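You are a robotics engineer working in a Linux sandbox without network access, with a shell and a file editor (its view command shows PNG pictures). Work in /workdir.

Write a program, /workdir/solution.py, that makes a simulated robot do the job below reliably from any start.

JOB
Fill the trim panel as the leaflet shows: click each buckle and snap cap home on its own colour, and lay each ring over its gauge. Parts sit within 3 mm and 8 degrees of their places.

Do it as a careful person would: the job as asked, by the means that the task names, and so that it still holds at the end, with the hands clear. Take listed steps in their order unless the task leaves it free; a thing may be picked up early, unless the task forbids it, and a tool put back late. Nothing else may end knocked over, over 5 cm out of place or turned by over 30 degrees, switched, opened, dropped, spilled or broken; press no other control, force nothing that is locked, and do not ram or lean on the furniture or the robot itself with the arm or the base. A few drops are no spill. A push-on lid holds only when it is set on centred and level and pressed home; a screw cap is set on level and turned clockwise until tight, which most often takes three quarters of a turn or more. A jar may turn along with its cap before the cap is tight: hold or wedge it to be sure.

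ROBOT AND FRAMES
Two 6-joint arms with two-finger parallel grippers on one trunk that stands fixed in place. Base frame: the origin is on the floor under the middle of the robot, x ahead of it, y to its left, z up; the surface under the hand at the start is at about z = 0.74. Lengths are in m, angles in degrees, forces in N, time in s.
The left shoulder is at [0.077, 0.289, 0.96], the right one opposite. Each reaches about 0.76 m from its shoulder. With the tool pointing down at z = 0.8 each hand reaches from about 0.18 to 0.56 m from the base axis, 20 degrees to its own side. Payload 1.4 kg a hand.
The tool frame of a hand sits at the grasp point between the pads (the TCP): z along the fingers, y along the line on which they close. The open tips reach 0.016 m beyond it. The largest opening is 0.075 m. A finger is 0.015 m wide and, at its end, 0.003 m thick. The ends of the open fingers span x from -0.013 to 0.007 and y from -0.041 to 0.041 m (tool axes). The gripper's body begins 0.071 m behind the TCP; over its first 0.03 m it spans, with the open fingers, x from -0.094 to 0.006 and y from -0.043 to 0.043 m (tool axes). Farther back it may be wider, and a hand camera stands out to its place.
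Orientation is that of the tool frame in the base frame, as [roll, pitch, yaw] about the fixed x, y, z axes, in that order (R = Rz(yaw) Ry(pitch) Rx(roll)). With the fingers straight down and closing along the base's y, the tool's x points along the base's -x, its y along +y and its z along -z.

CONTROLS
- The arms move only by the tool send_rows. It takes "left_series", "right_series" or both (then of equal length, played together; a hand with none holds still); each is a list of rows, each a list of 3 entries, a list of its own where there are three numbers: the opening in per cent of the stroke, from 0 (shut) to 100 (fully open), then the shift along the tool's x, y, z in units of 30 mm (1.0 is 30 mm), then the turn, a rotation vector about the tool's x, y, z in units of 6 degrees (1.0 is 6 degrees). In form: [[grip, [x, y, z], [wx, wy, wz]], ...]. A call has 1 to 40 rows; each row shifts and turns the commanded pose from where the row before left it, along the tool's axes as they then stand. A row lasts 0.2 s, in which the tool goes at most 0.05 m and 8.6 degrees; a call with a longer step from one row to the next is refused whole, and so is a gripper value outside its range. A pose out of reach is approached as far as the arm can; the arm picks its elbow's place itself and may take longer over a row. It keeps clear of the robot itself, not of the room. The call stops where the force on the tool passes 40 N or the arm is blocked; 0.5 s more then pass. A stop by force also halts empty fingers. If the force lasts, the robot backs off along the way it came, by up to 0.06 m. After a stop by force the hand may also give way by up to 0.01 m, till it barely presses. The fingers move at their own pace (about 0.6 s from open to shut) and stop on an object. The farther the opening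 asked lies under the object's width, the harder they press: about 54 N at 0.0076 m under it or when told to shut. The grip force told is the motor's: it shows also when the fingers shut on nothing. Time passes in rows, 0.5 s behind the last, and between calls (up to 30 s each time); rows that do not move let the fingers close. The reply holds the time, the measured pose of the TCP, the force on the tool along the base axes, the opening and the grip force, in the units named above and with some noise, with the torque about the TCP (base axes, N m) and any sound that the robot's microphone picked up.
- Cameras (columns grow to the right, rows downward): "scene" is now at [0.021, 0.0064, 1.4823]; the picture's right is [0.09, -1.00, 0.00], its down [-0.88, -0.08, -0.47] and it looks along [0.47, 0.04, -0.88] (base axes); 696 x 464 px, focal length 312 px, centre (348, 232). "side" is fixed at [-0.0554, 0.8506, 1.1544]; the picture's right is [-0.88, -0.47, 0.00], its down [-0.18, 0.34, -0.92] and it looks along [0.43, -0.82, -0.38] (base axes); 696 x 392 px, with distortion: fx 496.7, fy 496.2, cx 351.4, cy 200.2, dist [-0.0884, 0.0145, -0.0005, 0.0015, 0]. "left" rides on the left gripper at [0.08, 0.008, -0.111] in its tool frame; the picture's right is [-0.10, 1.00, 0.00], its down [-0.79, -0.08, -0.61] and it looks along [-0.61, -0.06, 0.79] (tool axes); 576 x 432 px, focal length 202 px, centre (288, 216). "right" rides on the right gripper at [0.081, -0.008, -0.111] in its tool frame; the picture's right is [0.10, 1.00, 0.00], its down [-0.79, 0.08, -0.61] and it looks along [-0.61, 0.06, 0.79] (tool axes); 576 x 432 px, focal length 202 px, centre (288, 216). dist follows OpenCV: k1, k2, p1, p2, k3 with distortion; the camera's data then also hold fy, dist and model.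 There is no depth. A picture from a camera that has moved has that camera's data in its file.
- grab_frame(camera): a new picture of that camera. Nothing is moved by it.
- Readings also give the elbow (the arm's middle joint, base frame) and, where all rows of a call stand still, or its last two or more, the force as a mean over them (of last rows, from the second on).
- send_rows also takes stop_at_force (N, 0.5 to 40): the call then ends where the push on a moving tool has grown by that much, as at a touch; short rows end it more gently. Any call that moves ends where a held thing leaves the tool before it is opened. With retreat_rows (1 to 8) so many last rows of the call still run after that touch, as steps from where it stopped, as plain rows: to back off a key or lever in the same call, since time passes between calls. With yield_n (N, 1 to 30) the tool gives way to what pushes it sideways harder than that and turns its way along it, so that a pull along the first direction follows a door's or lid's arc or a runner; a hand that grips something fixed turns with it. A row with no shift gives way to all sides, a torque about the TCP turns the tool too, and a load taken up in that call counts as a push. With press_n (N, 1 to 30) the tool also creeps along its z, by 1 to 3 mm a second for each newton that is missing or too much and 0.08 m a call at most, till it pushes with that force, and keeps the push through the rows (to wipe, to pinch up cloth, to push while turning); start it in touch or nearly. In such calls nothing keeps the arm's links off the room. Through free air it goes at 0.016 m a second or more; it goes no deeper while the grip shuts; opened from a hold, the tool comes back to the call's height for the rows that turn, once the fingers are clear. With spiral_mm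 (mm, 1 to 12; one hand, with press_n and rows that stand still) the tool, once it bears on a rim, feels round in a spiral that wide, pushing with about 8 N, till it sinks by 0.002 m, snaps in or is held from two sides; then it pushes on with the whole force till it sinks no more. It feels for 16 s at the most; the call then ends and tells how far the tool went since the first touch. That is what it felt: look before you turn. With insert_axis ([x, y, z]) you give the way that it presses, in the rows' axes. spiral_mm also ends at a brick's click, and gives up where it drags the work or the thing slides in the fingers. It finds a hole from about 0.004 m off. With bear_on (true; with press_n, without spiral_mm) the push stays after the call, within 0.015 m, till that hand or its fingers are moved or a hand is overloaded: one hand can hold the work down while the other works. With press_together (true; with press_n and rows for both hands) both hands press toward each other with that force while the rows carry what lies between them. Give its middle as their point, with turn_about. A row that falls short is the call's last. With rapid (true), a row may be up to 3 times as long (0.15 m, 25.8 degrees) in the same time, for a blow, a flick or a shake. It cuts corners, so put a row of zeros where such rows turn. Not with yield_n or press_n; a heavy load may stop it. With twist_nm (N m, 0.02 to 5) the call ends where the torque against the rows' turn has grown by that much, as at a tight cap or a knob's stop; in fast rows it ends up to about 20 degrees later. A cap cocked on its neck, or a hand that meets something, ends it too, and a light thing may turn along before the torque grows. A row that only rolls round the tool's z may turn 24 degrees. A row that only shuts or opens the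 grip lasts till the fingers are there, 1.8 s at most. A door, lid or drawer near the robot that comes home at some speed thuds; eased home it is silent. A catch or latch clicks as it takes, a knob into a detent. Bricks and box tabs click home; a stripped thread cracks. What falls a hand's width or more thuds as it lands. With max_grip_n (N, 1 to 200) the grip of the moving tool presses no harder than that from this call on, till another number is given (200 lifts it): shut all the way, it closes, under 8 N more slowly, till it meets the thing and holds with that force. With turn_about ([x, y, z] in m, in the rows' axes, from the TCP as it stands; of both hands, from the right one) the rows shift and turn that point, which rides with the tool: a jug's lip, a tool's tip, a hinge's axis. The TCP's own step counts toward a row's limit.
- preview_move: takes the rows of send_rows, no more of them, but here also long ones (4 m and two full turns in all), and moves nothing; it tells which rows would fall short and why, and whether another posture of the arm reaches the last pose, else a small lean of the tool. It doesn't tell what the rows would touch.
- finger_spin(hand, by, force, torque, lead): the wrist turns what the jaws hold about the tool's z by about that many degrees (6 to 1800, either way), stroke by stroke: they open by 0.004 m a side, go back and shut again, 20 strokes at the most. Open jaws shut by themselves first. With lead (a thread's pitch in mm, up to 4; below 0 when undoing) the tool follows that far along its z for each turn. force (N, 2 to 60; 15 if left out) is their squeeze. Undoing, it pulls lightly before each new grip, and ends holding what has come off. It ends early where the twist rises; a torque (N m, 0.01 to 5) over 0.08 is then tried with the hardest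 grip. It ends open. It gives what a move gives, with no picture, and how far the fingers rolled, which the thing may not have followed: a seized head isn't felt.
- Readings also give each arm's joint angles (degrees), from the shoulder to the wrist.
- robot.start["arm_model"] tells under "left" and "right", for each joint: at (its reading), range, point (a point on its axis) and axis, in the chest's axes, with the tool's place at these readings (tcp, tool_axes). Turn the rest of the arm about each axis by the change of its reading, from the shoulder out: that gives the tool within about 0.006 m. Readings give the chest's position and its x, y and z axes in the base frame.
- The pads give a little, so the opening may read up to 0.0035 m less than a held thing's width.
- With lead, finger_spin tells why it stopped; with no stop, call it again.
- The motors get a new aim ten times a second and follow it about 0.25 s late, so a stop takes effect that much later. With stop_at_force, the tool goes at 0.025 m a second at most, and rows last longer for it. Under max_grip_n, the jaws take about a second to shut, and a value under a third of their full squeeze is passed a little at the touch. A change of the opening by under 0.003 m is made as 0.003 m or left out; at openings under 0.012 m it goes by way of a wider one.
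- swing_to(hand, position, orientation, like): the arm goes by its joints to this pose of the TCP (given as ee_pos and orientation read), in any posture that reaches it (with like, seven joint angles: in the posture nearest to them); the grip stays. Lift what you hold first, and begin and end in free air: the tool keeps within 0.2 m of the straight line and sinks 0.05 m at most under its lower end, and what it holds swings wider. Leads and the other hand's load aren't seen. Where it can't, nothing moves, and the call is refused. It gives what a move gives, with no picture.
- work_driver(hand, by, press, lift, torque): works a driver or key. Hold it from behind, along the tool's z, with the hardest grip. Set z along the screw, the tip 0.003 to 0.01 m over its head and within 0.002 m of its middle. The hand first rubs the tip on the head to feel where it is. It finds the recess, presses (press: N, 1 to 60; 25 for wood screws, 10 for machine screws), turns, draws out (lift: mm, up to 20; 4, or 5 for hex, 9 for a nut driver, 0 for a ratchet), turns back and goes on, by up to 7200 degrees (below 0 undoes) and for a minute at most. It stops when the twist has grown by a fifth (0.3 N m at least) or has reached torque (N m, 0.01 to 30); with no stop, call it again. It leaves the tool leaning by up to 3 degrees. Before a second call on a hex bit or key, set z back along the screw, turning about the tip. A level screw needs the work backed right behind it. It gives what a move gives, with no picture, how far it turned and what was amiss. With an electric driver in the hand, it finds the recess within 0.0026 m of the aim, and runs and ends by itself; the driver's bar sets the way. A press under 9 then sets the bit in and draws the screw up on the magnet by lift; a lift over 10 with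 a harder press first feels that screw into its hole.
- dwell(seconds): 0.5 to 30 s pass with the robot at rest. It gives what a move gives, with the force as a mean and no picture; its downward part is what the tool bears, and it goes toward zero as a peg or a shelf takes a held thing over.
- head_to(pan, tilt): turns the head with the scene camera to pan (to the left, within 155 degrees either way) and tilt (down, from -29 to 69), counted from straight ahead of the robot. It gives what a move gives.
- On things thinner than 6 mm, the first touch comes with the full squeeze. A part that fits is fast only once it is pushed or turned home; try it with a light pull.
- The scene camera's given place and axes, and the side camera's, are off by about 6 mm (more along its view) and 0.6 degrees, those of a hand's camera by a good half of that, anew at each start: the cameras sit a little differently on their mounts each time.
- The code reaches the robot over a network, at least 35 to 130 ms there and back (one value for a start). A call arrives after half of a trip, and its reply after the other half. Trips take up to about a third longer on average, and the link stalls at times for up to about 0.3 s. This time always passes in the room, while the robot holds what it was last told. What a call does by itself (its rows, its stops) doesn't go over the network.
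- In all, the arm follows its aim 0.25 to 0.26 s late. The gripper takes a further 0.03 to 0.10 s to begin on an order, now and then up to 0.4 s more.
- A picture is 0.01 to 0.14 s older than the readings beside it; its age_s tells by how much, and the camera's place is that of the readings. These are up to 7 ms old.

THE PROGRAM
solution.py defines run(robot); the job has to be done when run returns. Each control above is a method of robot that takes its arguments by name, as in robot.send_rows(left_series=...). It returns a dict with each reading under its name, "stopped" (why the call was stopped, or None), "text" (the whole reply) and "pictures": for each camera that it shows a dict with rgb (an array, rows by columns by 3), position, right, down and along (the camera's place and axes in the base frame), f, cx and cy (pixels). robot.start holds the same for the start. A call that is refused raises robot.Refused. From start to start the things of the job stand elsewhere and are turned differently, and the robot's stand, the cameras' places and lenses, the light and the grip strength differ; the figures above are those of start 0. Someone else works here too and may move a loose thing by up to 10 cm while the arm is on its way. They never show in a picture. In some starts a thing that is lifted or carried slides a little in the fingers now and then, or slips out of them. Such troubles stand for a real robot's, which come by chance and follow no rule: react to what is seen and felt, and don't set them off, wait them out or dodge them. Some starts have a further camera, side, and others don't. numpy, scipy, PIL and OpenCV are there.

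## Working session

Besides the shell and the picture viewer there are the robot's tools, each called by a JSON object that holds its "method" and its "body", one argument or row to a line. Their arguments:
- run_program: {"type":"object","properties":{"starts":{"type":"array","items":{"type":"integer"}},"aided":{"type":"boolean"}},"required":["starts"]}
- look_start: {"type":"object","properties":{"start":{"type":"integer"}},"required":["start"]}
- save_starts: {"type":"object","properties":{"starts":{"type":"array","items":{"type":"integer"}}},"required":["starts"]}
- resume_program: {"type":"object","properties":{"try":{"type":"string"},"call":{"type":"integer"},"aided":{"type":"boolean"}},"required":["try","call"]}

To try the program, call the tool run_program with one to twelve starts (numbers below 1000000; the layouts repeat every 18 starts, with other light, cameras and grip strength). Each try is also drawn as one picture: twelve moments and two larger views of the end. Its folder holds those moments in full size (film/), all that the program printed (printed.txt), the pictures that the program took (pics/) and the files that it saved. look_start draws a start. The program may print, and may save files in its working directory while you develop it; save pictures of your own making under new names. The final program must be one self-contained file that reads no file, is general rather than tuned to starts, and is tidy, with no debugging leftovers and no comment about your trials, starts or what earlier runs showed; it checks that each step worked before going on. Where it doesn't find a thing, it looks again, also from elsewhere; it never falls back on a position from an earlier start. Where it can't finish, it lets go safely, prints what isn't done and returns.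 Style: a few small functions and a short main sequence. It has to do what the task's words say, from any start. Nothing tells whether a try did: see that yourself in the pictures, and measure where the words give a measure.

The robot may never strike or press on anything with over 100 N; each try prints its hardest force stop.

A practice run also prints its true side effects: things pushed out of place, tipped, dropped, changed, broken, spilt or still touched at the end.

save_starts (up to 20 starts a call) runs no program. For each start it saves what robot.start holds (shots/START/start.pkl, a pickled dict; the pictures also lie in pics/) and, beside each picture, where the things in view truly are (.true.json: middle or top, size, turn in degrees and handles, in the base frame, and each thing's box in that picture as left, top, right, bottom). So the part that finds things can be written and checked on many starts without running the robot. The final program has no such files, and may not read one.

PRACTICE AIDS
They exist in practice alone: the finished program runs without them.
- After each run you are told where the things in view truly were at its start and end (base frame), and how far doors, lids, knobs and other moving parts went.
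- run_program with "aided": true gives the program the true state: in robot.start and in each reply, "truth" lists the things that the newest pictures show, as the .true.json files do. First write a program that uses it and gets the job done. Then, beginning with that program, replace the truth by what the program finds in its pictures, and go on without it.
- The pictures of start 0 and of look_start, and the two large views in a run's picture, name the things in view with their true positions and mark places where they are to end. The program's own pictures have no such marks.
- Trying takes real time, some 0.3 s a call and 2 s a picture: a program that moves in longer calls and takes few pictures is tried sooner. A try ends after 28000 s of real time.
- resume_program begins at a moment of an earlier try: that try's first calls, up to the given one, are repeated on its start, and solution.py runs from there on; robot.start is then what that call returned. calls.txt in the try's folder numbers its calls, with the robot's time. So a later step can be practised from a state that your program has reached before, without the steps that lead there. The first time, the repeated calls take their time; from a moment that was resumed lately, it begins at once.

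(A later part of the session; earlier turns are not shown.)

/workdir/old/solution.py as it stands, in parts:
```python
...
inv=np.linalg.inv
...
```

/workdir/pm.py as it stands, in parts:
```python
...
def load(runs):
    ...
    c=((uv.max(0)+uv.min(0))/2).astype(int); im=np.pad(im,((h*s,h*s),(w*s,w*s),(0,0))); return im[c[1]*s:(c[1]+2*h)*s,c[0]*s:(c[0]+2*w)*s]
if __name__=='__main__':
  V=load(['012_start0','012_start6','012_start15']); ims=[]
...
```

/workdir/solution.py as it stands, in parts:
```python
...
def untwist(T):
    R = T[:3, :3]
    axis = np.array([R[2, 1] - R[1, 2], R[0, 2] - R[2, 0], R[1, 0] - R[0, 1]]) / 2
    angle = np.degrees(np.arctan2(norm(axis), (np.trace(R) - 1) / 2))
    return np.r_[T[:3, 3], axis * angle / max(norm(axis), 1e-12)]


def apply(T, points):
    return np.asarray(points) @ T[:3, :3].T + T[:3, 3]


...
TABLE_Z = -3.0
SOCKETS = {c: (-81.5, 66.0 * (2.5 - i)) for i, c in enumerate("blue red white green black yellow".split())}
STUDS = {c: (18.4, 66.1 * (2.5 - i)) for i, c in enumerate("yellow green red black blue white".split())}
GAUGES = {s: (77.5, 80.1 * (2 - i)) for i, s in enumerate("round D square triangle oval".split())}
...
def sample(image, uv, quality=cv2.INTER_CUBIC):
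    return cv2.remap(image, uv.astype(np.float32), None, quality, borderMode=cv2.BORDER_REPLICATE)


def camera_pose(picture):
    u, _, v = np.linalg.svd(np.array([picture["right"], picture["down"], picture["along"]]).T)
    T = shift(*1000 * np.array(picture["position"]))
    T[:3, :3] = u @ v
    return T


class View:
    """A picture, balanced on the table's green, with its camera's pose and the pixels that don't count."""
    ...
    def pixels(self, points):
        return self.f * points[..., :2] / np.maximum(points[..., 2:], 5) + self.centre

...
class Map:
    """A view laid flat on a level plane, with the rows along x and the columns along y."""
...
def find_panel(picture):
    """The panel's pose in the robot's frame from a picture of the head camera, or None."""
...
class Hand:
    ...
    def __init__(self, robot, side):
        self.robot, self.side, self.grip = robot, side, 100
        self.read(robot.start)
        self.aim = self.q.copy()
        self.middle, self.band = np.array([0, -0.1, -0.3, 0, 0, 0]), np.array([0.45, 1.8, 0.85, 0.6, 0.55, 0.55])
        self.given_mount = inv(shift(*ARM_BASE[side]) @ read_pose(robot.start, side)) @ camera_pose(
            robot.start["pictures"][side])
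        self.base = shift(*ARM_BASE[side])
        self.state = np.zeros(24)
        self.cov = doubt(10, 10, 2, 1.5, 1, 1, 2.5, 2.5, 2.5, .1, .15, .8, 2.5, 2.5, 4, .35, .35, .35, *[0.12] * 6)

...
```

{"method": "run_program", "body": {
  "starts": [1,2,5,8,9,13,14,16,25,29],
  "aided": true
}}

```text
start 1: the program ran to its end; ended at 6 s after 4 calls; force stops 0; side effects: none; picture: runs/014_start1/film.png
truly, at the start (base frame, m): round ring middle [0.561, -0.463, 0.757], turned -81.0 degrees; d-shaped ring middle [0.465, -0.389, 0.757], turned -81.0 degrees; square ring middle [0.629, -0.363, 0.757], turned -81.0 degrees; triangle ring middle [0.483, -0.475, 0.757], turned -81.0 degrees; oval ring middle [0.547, -0.376, 0.757], turned -81.0 degrees; buckle tongue middle [0.497, 0.284, 0.746], turned -79.0 degrees; buckle tongue middle [0.41, 0.157, 0.746], turned -104.0 degrees; buckle tongue middle [0.689, 0.185, 0.746], turned -113.0 degrees; buckle tongue middle [0.69, 0.27, 0.746], turned -117.0 degrees; buckle tongue middle [0.405, 0.27, 0.746], turned -57.0 degrees; buckle tongue middle [0.492, 0.161, 0.746], turned -70.0 degrees; snap cap middle [0.37, 0.017, 0.745], turned 36.0 degrees; snap cap middle [0.468, 0.414, 0.745], turned 123.0 degrees; snap cap middle [0.381, -0.548, 0.745], turned -143.0 degrees; snap cap middle [0.334, 0.236, 0.745], turned 174.0 degrees; snap cap middle [0.703, -0.005, 0.745], turned -117.0 degrees
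truly, at the end (base frame, m): round ring middle [0.561, -0.463, 0.757], turned -81.0 degrees; d-shaped ring middle [0.465, -0.389, 0.757], turned -81.0 degrees; square ring middle [0.629, -0.363, 0.757], turned -81.0 degrees; triangle ring middle [0.483, -0.475, 0.757], turned -81.0 degrees; oval ring middle [0.547, -0.376, 0.757], turned -81.0 degrees; buckle tongue middle [0.497, 0.284, 0.746], turned -79.0 degrees; buckle tongue middle [0.41, 0.157, 0.746], turned -104.0 degrees; buckle tongue middle [0.689, 0.185, 0.746], turned -113.0 degrees; buckle tongue middle [0.69, 0.27, 0.746], turned -117.0 degrees; buckle tongue middle [0.405, 0.27, 0.746], turned -57.0 degrees; buckle tongue middle [0.492, 0.161, 0.746], turned -70.0 degrees; snap cap middle [0.37, 0.017, 0.745], turned 36.0 degrees; snap cap middle [0.468, 0.414, 0.745], turned 123.0 degrees; snap cap middle [0.381, -0.548, 0.745], turned -143.0 degrees; snap cap middle [0.334, 0.236, 0.745], turned 174.0 degrees; snap cap middle [0.703, -0.005, 0.745], turned -117.0 degrees

start 2: the program ran to its end; ended at 8 s after 4 calls; force stops 0; side effects: none; picture: runs/014_start2/film.png
truly, at the start (base frame, m): round ring middle [0.499, -0.438, 0.757], turned -75.0 degrees; d-shaped ring middle [0.397, -0.375, 0.757], turned -75.0 degrees; square ring middle [0.556, -0.331, 0.757], turned -75.0 degrees; triangle ring middle [0.423, -0.458, 0.757], turned -75.0 degrees; oval ring middle [0.476, -0.353, 0.757], turned -75.0 degrees; buckle tongue middle [0.397, 0.302, 0.746], turned -109.0 degrees; buckle tongue middle [0.291, 0.222, 0.746], turned -104.0 degrees; buckle tongue middle [0.567, 0.214, 0.746], turned -85.0 degrees; buckle tongue middle [0.478, 0.258, 0.746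], turned -86.0 degrees; buckle tongue middle [0.298, 0.288, 0.746], turned -67.0 degrees; buckle tongue middle [0.385, 0.238, 0.746], turned -96.0 degrees; snap cap middle [0.27, 0.047, 0.745], turned -133.0 degrees; snap cap middle [0.491, 0.192, 0.745], turned -66.0 degrees; snap cap middle [0.276, -0.075, 0.745], turned 84.0 degrees; snap cap middle [0.275, 0.137, 0.745], turned -128.0 degrees; snap cap middle [0.278, -0.19, 0.745], turned -6.0 degrees
truly, at the end (base frame, m): round ring middle [0.499, -0.438, 0.757], turned -75.0 degrees; d-shaped ring middle [0.397, -0.375, 0.757], turned -75.0 degrees; square ring middle [0.556, -0.331, 0.757], turned -75.0 degrees; triangle ring middle [0.423, -0.458, 0.757], turned -75.0 degrees; oval ring middle [0.476, -0.353, 0.757], turned -75.0 degrees; buckle tongue middle [0.397, 0.302, 0.746], turned -109.0 degrees; buckle tongue middle [0.291, 0.222, 0.746], turned -104.0 degrees; buckle tongue middle [0.567, 0.214, 0.746], turned -85.0 degrees; buckle tongue middle [0.478, 0.258, 0.746], turned -86.0 degrees; buckle tongue middle [0.298, 0.288, 0.746], turned -67.0 degrees; buckle tongue middle [0.385, 0.238, 0.746], turned -96.0 degrees; snap cap middle [0.27, 0.047, 0.745], turned -133.0 degrees; snap cap middle [0.491, 0.192, 0.745], turned -66.0 degrees; snap cap middle [0.276, -0.075, 0.745], turned 84.0 degrees; snap cap middle [0.275, 0.137, 0.745], turned -128.0 degrees; snap cap middle [0.278, -0.19, 0.745], turned -6.0 degrees

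start 5: the program ran to its end; ended at 7 s after 4 calls; force stops 0; side effects: none; picture: runs/014_start5/film.png
truly, at the start (base frame, m): round ring middle [0.574, -0.466, 0.757], turned -84.0 degrees; d-shaped ring middle [0.483, -0.388, 0.757], turned -84.0 degrees; square ring middle [0.647, -0.37, 0.757], turned -84.0 degrees; triangle ring middle [0.496, -0.475, 0.757], turned -84.0 degrees; oval ring middle [0.565, -0.379, 0.757], turned -84.0 degrees; buckle tongue middle [0.488, 0.306, 0.746], turned -83.0 degrees; buckle tongue middle [0.395, 0.234, 0.746], turned -94.0 degrees; buckle tongue middle [0.598, 0.221, 0.746], turned -117.0 degrees; buckle tongue middle [0.562, 0.347, 0.746], turned -83.0 degrees; buckle tongue middle [0.407, 0.366, 0.746], turned -97.0 degrees; buckle tongue middle [0.504, 0.227, 0.746], turned -94.0 degrees; snap cap middle [0.396, -0.176, 0.745], turned -96.0 degrees; snap cap middle [0.422, 0.292, 0.745], turned -53.0 degrees; snap cap middle [0.705, -0.267, 0.745], turned -97.0 degrees; snap cap middle [0.366, 0.111, 0.745], turned 88.0 degrees; snap cap middle [0.365, 0.148, 0.745], turned 178.0 degrees
truly, at the end (base frame, m): round ring middle [0.574, -0.466, 0.757], turned -84.0 degrees; d-shaped ring middle [0.483, -0.388, 0.757], turned -84.0 degrees; square ring middle [0.647, -0.37, 0.757], turned -84.0 degrees; triangle ring middle [0.496, -0.475, 0.757], turned -84.0 degrees; oval ring middle [0.565, -0.379, 0.757], turned -84.0 degrees; buckle tongue middle [0.488, 0.306, 0.746], turned -83.0 degrees; buckle tongue middle [0.395, 0.234, 0.746], turned -94.0 degrees; buckle tongue middle [0.598, 0.221, 0.746], turned -117.0 degrees; buckle tongue middle [0.562, 0.347, 0.746],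 turned -83.0 degrees; buckle tongue middle [0.407, 0.366, 0.746], turned -97.0 degrees; buckle tongue middle [0.504, 0.227, 0.746], turned -94.0 degrees; snap cap middle [0.396, -0.176, 0.745], turned -96.0 degrees; snap cap middle [0.422, 0.292, 0.745], turned -53.0 degrees; snap cap middle [0.705, -0.267, 0.745], turned -97.0 degrees; snap cap middle [0.366, 0.111, 0.745], turned 88.0 degrees; snap cap middle [0.365, 0.148, 0.745], turned 178.0 degrees

start 8: the program ran to its end; ended at 7 s after 4 calls; force stops 0; side effects: none; picture: runs/014_start8/film.png
truly, at the start (base frame, m): round ring middle [0.598, -0.441, 0.757], turned -103.0 degrees; d-shaped ring middle [0.538, -0.336, 0.757], turned -103.0 degrees; square ring middle [0.699, -0.375, 0.757], turned -103.0 degrees; triangle ring middle [0.522, -0.423, 0.757], turned -103.0 degrees; oval ring middle [0.619, -0.356, 0.757], turned -103.0 degrees; buckle tongue middle [0.548, 0.334, 0.746], turned -75.0 degrees; buckle tongue middle [0.435, 0.211, 0.746], turned -92.0 degrees; buckle tongue middle [0.747, 0.212, 0.746], turned -110.0 degrees; buckle tongue middle [0.655, 0.278, 0.746], turned -83.0 degrees; buckle tongue middle [0.447, 0.352, 0.746], turned -70.0 degrees; buckle tongue middle [0.565, 0.244, 0.746], turned -92.0 degrees; snap cap middle [0.409, -0.093, 0.745], turned -91.0 degrees; snap cap middle [0.423, -0.146, 0.745], turned -140.0 degrees; snap cap middle [0.423, -0.226, 0.745], turned -70.0 degrees; snap cap middle [0.445, 0.102, 0.745], turned 164.0 degrees; snap cap middle [0.404, 0.106, 0.745], turned 89.0 degrees
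truly, at the end (base frame, m): round ring middle [0.598, -0.441, 0.757], turned -103.0 degrees; d-shaped ring middle [0.538, -0.336, 0.757], turned -103.0 degrees; square ring middle [0.699, -0.375, 0.757], turned -103.0 degrees; triangle ring middle [0.522, -0.423, 0.757], turned -103.0 degrees; oval ring middle [0.619, -0.356, 0.757], turned -103.0 degrees; buckle tongue middle [0.548, 0.334, 0.746], turned -75.0 degrees; buckle tongue middle [0.435, 0.211, 0.746], turned -92.0 degrees; buckle tongue middle [0.747, 0.212, 0.746], turned -110.0 degrees; buckle tongue middle [0.655, 0.278, 0.746], turned -83.0 degrees; buckle tongue middle [0.447, 0.352, 0.746], turned -70.0 degrees; buckle tongue middle [0.565, 0.244, 0.746], turned -92.0 degrees; snap cap middle [0.409, -0.093, 0.745], turned -91.0 degrees; snap cap middle [0.423, -0.146, 0.745], turned -140.0 degrees; snap cap middle [0.423, -0.226, 0.745], turned -70.0 degrees; snap cap middle [0.445, 0.102, 0.745], turned 164.0 degrees; snap cap middle [0.404, 0.106, 0.745], turned 89.0 degrees

start 9: the program ran to its end; ended at 6 s after 4 calls; force stops 0; side effects: none; picture: runs/014_start9/film.png
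truly, at the start (base frame, m): round ring middle [0.529, -0.491, 0.757], turned -110.0 degrees; d-shaped ring middle [0.48, -0.38, 0.757], turned -110.0 degrees; square ring middle [0.636, -0.436, 0.757], turned -110.0 degrees; triangle ring middle [0.455, -0.465, 0.757], turned -110.0 degrees; oval ring middle [0.558, -0.408, 0.757], turned -110.0 degrees; buckle tongue middle [0.559, 0.247, 0.746], turned -68.0 degrees; buckle tongue middle [0.467, 0.203, 0.746], turned -105.0 degrees; buckle tongue middle [0.619, 0.178, 0.746], turned -112.0 degrees; buckle tongue middle [0.712, 0.183, 0.746], turned -93.0 degrees; buckle tongue middle [0.449, 0.287, 0.746], turned -88.0 degrees; buckle tongue middle [0.547, 0.185, 0.746], turned -93.0 degrees; snap cap middle [0.438, 0.018, 0.745], turned 46.0 degrees; snap cap middle [0.587, 0.392, 0.745], turned -171.0 degrees; snap cap middle [0.437, -0.191, 0.745], turned 89.0 degrees; snap cap middle [0.426, -0.05, 0.745], turned 67.0 degrees; snap cap middle [0.418, 0.118, 0.745], turned 81.0 degrees
truly, at the end (base frame, m): round ring middle [0.529, -0.491, 0.757], turned -110.0 degrees; d-shaped ring middle [0.48, -0.38, 0.757], turned -110.0 degrees; square ring middle [0.636, -0.436, 0.757], turned -110.0 degrees; triangle ring middle [0.455, -0.465, 0.757], turned -110.0 degrees; oval ring middle [0.558, -0.408, 0.757], turned -110.0 degrees; buckle tongue middle [0.559, 0.247, 0.746], turned -68.0 degrees; buckle tongue middle [0.467, 0.203, 0.746], turned -105.0 degrees; buckle tongue middle [0.619, 0.178, 0.746], turned -112.0 degrees; buckle tongue middle [0.712, 0.183, 0.746], turned -93.0 degrees; buckle tongue middle [0.449, 0.287, 0.746], turned -88.0 degrees; buckle tongue middle [0.547, 0.185, 0.746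], turned -93.0 degrees; snap cap middle [0.438, 0.018, 0.745], turned 46.0 degrees; snap cap middle [0.587, 0.392, 0.745], turned -171.0 degrees; snap cap middle [0.437, -0.191, 0.745], turned 89.0 degrees; snap cap middle [0.426, -0.05, 0.745], turned 67.0 degrees; snap cap middle [0.418, 0.118, 0.745], turned 81.0 degrees

start 13: the program ran to its end; ended at 7 s after 4 calls; force stops 0; side effects: none; picture: runs/014_start13/film.png
truly, at the start (base frame, m): round ring middle [0.641, -0.458, 0.757], turned -91.0 degrees; d-shaped ring middle [0.56, -0.368, 0.757], turned -91.0 degrees; square ring middle [0.725, -0.371, 0.757], turned -91.0 degrees; triangle ring middle [0.562, -0.456, 0.757], turned -91.0 degrees; oval ring middle [0.642, -0.37, 0.757], turned -91.0 degrees; buckle tongue middle [0.546, 0.346, 0.746], turned -101.0 degrees; buckle tongue middle [0.448, 0.246, 0.746], turned -100.0 degrees; buckle tongue middle [0.724, 0.191, 0.746], turned -100.0 degrees; buckle tongue middle [0.627, 0.361, 0.746], turned -85.0 degrees; buckle tongue middle [0.431, 0.352, 0.746], turned -87.0 degrees; buckle tongue middle [0.612, 0.234, 0.746], turned -100.0 degrees; snap cap middle [0.455, -0.344, 0.745], turned 48.0 degrees; snap cap middle [0.397, -0.103, 0.745], turned 92.0 degrees; snap cap middle [0.758, -0.124, 0.745], turned -60.0 degrees; snap cap middle [0.545, -0.29, 0.745], turned 156.0 degrees; snap cap middle [0.435, -0.24, 0.745], turned 73.0 degrees
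truly, at the end (base frame, m): round ring middle [0.641, -0.458, 0.757], turned -91.0 degrees; d-shaped ring middle [0.56, -0.368, 0.757], turned -91.0 degrees; square ring middle [0.725, -0.371, 0.757], turned -91.0 degrees; triangle ring middle [0.562, -0.456, 0.757], turned -91.0 degrees; oval ring middle [0.642, -0.37, 0.757], turned -91.0 degrees; buckle tongue middle [0.546, 0.346, 0.746], turned -101.0 degrees; buckle tongue middle [0.448, 0.246, 0.746], turned -100.0 degrees; buckle tongue middle [0.724, 0.191, 0.746], turned -100.0 degrees; buckle tongue middle [0.627, 0.361, 0.746], turned -85.0 degrees; buckle tongue middle [0.431, 0.352, 0.746], turned -87.0 degrees; buckle tongue middle [0.612, 0.234, 0.746], turned -100.0 degrees; snap cap middle [0.455, -0.344, 0.745], turned 48.0 degrees; snap cap middle [0.397, -0.103, 0.745], turned 92.0 degrees; snap cap middle [0.758, -0.124, 0.745], turned -60.0 degrees; snap cap middle [0.545, -0.29, 0.745], turned 156.0 degrees; snap cap middle [0.435, -0.24, 0.745], turned 73.0 degrees

start 14: the program ran to its end; ended at 9 s after 4 calls; force stops 0; side effects: none; picture: runs/014_start14/film.png
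truly, at the start (base frame, m): round ring middle [0.46, -0.358, 0.757], turned -72.0 degrees; d-shaped ring middle [0.354, -0.3, 0.757], turned -72.0 degrees; square ring middle [0.511, -0.248, 0.757], turned -72.0 degrees; triangle ring middle [0.386, -0.382, 0.757], turned -72.0 degrees; oval ring middle [0.432, -0.274, 0.757], turned -72.0 degrees; buckle tongue middle [0.457, 0.448, 0.746], turned -88.0 degrees; buckle tongue middle [0.355, 0.341, 0.746], turned -121.0 degrees; buckle tongue middle [0.615, 0.321, 0.746], turned -79.0 degrees; buckle tongue middle [0.441, 0.391, 0.746], turned -85.0 degrees; buckle tongue middle [0.335, 0.45, 0.746], turned -65.0 degrees; buckle tongue middle [0.435, 0.313, 0.746], turned -78.0 degrees; snap cap middle [0.338, 0.073, 0.745], turned -88.0 degrees; snap cap middle [0.536, 0.322, 0.745], turned 94.0 degrees; snap cap middle [0.327, -0.028, 0.745], turned 3.0 degrees; snap cap middle [0.33, 0.143, 0.745], turned -153.0 degrees; snap cap middle [0.681, 0.078, 0.745], turned 97.0 degrees
truly, at the end (base frame, m): round ring middle [0.46, -0.358, 0.757], turned -72.0 degrees; d-shaped ring middle [0.354, -0.3, 0.757], turned -72.0 degrees; square ring middle [0.511, -0.248, 0.757], turned -72.0 degrees; triangle ring middle [0.386, -0.382, 0.757], turned -72.0 degrees; oval ring middle [0.432, -0.274, 0.757], turned -72.0 degrees; buckle tongue middle [0.457, 0.448, 0.746], turned -88.0 degrees; buckle tongue middle [0.355, 0.341, 0.746], turned -121.0 degrees; buckle tongue middle [0.615, 0.321, 0.746], turned -79.0 degrees; buckle tongue middle [0.441, 0.391, 0.746], turned -85.0 degrees; buckle tongue middle [0.335, 0.45, 0.746], turned -65.0 degrees; buckle tongue middle [0.435, 0.313, 0.746], turned -78.0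 degrees; snap cap middle [0.338, 0.073, 0.745], turned -88.0 degrees; snap cap middle [0.536, 0.322, 0.745], turned 94.0 degrees; snap cap middle [0.327, -0.028, 0.745], turned 3.0 degrees; snap cap middle [0.33, 0.143, 0.745], turned -153.0 degrees; snap cap middle [0.681, 0.078, 0.745], turned 97.0 degrees

start 16: the program ran to its end; ended at 7 s after 4 calls; force stops 0; side effects: none; picture: runs/014_start16/film.png
truly, at the start (base frame, m): round ring middle [0.572, -0.318, 0.757], turned -92.0 degrees; d-shaped ring middle [0.492, -0.227, 0.757], turned -92.0 degrees; square ring middle [0.658, -0.232, 0.757], turned -92.0 degrees; triangle ring middle [0.493, -0.315, 0.757], turned -92.0 degrees; oval ring middle [0.575, -0.23, 0.757], turned -92.0 degrees; buckle tongue middle [0.513, 0.469, 0.746], turned -96.0 degrees; buckle tongue middle [0.383, 0.381, 0.746], turned -85.0 degrees; buckle tongue middle [0.685, 0.396, 0.746], turned -87.0 degrees; buckle tongue middle [0.613, 0.46, 0.746], turned -115.0 degrees; buckle tongue middle [0.394, 0.499, 0.746], turned -60.0 degrees; buckle tongue middle [0.528, 0.396, 0.746], turned -85.0 degrees; snap cap middle [0.376, -0.011, 0.745], turned -126.0 degrees; snap cap middle [0.364, 0.294, 0.745], turned -102.0 degrees; snap cap middle [0.406, -0.118, 0.745], turned -164.0 degrees; snap cap middle [0.373, 0.099, 0.745], turned -86.0 degrees; snap cap middle [0.39, 0.193, 0.745], turned -25.0 degrees
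truly, at the end (base frame, m): round ring middle [0.572, -0.318, 0.757], turned -92.0 degrees; d-shaped ring middle [0.492, -0.227, 0.757], turned -92.0 degrees; square ring middle [0.658, -0.232, 0.757], turned -92.0 degrees; triangle ring middle [0.493, -0.315, 0.757], turned -92.0 degrees; oval ring middle [0.575, -0.23, 0.757], turned -92.0 degrees; buckle tongue middle [0.513, 0.469, 0.746], turned -96.0 degrees; buckle tongue middle [0.383, 0.381, 0.746], turned -85.0 degrees; buckle tongue middle [0.685, 0.396, 0.746], turned -87.0 degrees; buckle tongue middle [0.613, 0.46, 0.746], turned -115.0 degrees; buckle tongue middle [0.394, 0.499, 0.746], turned -60.0 degrees; buckle tongue middle [0.528, 0.396, 0.746], turned -85.0 degrees; snap cap middle [0.376, -0.011, 0.745], turned -126.0 degrees; snap cap middle [0.364, 0.294, 0.745], turned -102.0 degrees; snap cap middle [0.406, -0.118, 0.745], turned -164.0 degrees; snap cap middle [0.373, 0.099, 0.745], turned -86.0 degrees; snap cap middle [0.39, 0.193, 0.745], turned -25.0 degrees

start 25: the program ran to its end; ended at 8 s after 4 calls; force stops 0; side effects: none; picture: runs/014_start25/film.png
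truly, at the start (base frame, m): round ring middle [0.44, -0.349, 0.757], turned -79.0 degrees; d-shaped ring middle [0.343, -0.278, 0.757], turned -79.0 degrees; square ring middle [0.506, -0.247, 0.757], turned -79.0 degrees; triangle ring middle [0.363, -0.364, 0.757], turned -79.0 degrees; oval ring middle [0.424, -0.263, 0.757], turned -79.0 degrees; buckle tongue middle [0.441, 0.422, 0.746], turned -87.0 degrees; buckle tongue middle [0.377, 0.337, 0.746], turned -95.0 degrees; buckle tongue middle [0.562, 0.351, 0.746], turned -72.0 degrees; buckle tongue middle [0.517, 0.45, 0.746], turned -87.0 degrees; buckle tongue middle [0.336, 0.443, 0.746], turned -65.0 degrees; buckle tongue middle [0.48, 0.319, 0.746], turned -93.0 degrees; snap cap middle [0.309, -0.105, 0.745], turned -171.0 degrees; snap cap middle [0.346, 0.234, 0.745], turned 10.0 degrees; snap cap middle [0.31, 0.065, 0.745], turned 75.0 degrees; snap cap middle [0.343, 0.175, 0.745], turned -124.0 degrees; snap cap middle [0.647, 0.04, 0.745], turned -40.0 degrees
truly, at the end (base frame, m): round ring middle [0.44, -0.349, 0.757], turned -79.0 degrees; d-shaped ring middle [0.343, -0.278, 0.757], turned -79.0 degrees; square ring middle [0.506, -0.247, 0.757], turned -79.0 degrees; triangle ring middle [0.363, -0.364, 0.757], turned -79.0 degrees; oval ring middle [0.424, -0.263, 0.757], turned -79.0 degrees; buckle tongue middle [0.441, 0.422, 0.746], turned -87.0 degrees; buckle tongue middle [0.377, 0.337, 0.746], turned -95.0 degrees; buckle tongue middle [0.562, 0.351, 0.746], turned -72.0 degrees; buckle tongue middle [0.517, 0.45, 0.746], turned -87.0 degrees; buckle tongue middle [0.336, 0.443, 0.746], turned -65.0 degrees; buckle tongue middle [0.48, 0.319, 0.746], turned -93.0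 degrees; snap cap middle [0.309, -0.105, 0.745], turned -171.0 degrees; snap cap middle [0.346, 0.234, 0.745], turned 10.0 degrees; snap cap middle [0.31, 0.065, 0.745], turned 75.0 degrees; snap cap middle [0.343, 0.175, 0.745], turned -124.0 degrees; snap cap middle [0.647, 0.04, 0.745], turned -40.0 degrees

start 29: the program ran to its end; ended at 8 s after 4 calls; force stops 0; side effects: none; picture: runs/014_start29/film.png
truly, at the start (base frame, m): round ring middle [0.45, -0.449, 0.757], turned -105.0 degrees; d-shaped ring middle [0.393, -0.343, 0.757], turned -105.0 degrees; square ring middle [0.553, -0.385, 0.757], turned -105.0 degrees; triangle ring middle [0.374, -0.429, 0.757], turned -105.0 degrees; oval ring middle [0.473, -0.364, 0.757], turned -105.0 degrees; buckle tongue middle [0.438, 0.309, 0.746], turned -96.0 degrees; buckle tongue middle [0.373, 0.25, 0.746], turned -88.0 degrees; buckle tongue middle [0.612, 0.231, 0.746], turned -78.0 degrees; buckle tongue middle [0.63, 0.331, 0.746], turned -103.0 degrees; buckle tongue middle [0.337, 0.31, 0.746], turned -94.0 degrees; buckle tongue middle [0.526, 0.249, 0.746], turned -87.0 degrees; snap cap middle [0.34, -0.184, 0.745], turned -161.0 degrees; snap cap middle [0.361, 0.187, 0.745], turned -2.0 degrees; snap cap middle [0.326, -0.237, 0.745], turned 95.0 degrees; snap cap middle [0.329, 0.023, 0.745], turned 90.0 degrees; snap cap middle [0.299, 0.083, 0.745], turned -28.0 degrees
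truly, at the end (base frame, m): round ring middle [0.45, -0.449, 0.757], turned -105.0 degrees; d-shaped ring middle [0.393, -0.343, 0.757], turned -105.0 degrees; square ring middle [0.553, -0.385, 0.757], turned -105.0 degrees; triangle ring middle [0.374, -0.429, 0.757], turned -105.0 degrees; oval ring middle [0.473, -0.364, 0.757], turned -105.0 degrees; buckle tongue middle [0.438, 0.309, 0.746], turned -96.0 degrees; buckle tongue middle [0.373, 0.25, 0.746], turned -88.0 degrees; buckle tongue middle [0.612, 0.231, 0.746], turned -78.0 degrees; buckle tongue middle [0.63, 0.331, 0.746], turned -103.0 degrees; buckle tongue middle [0.337, 0.31, 0.746], turned -94.0 degrees; buckle tongue middle [0.526, 0.249, 0.746], turned -87.0 degrees; snap cap middle [0.34, -0.184, 0.745], turned -161.0 degrees; snap cap middle [0.361, 0.187, 0.745], turned -2.0 degrees; snap cap middle [0.326, -0.237, 0.745], turned 95.0 degrees; snap cap middle [0.329, 0.023, 0.745], turned 90.0 degrees; snap cap middle [0.299, 0.083, 0.745], turned -28.0 degrees
```

```bash
cd /workdir; ls runs | tail -11
```

```text
013_start0
014_start1
014_start13
014_start14
014_start16
014_start2
014_start25
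014_start29
014_start5
014_start8
014_start9
```

```bash
cd /workdir; cat > sc.py <<'E'
from solution import *
import glob
TC='blue red white green black yellow'.split(); CC='yellow green red black blue'.split()
def names(truth):
    n=dict(tongue=0,cap=0); out={}
    for t in truth:
        kind=t['name'].split()[-1]
        if kind=='ring': out[t['name'].split()[0].replace('d-shaped','D')+' ring']=t
        else: out[(TC if kind=='tongue' else CC)[n[kind]]+' '+kind]=t; n[kind]+=1
    return out
def scenes():
    for f in sorted(glob.glob('runs/014_*/scene.pkl')+glob.glob('runs/012_*/log.pkl')):
        g=pickle.load(open(f,'rb')); g=g[0] if isinstance(g,tuple) else g
        yield f.split('/')[1],g
if __name__=='__main__':
  ims=[]
  for n,g in scenes():
    pic=g['pictures']['scene']; P,sh=find_panel(pic); v=View(pic,inv(P)@camera_pose(pic))
    m=Map(v,(-260,260,-520,560),5,1.7); im=sample(v.image,v.pixels(apply(inv(v.pose),m.points)))[::-1,::-1,::-1]
    ims.append(np.clip(im,0,255).astype(np.uint8)); print(n,untwist(P),round(sh,2),v.gain)
  cv2.imwrite('v/a.png',np.vstack([np.hstack(ims[i:i+3]) for i in range(0,12,3)]))
E
python sc.py
```

```text
012_start0 [444.8   42.8  761.59  -0.05  -0.45  -0.35] 0.95 [0.67 0.71 0.72]
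012_start15 [589.37  41.43 740.22  -0.24   0.09  -0.65] 0.95 [0.55 0.59 0.61]
012_start6 [582.84 -49.31 748.    -0.31   0.29   0.1 ] 0.95 [0.65 0.69 0.69]
014_start1 [ 544.39 -108.93  737.67   -0.02    0.2    -0.62] 0.94 [1.02 0.98 0.94]
014_start13 [597.82 -60.5  755.63  -0.26  -0.42  -0.2 ] 0.95 [0.97 0.95 0.95]
014_start14 [490.16  53.11 745.82  -0.56   0.02   0.03] 0.96 [0.82 0.81 0.81]
014_start16 [550.12 109.2  745.17   0.64  -0.01   0.  ] 0.95 [0.94 0.89 0.87]
014_start2 [446.26 -41.57 732.55   0.41   0.24   0.05] 0.94 [0.97 1.01 1.03]
014_start25 [499.28  49.06 747.08   0.11  -0.12  -0.6 ] 0.93 [0.75 0.77 0.79]
014_start29 [497.51 -59.78 738.77  -0.     0.05  -0.72] 0.95 [0.72 0.75 0.73]
014_start5 [539.12 -47.38 739.28   0.31   0.3   -0.3 ] 0.95 [0.83 0.79 0.75]
014_start8 [606.09 -33.67 754.96   0.33  -0.57   0.57] 0.93 [0.68 0.72 0.73]
014_start9 [597.47 -95.03 742.6    0.15   0.03  -0.05] 0.95 [0.8  0.79 0.76]
```

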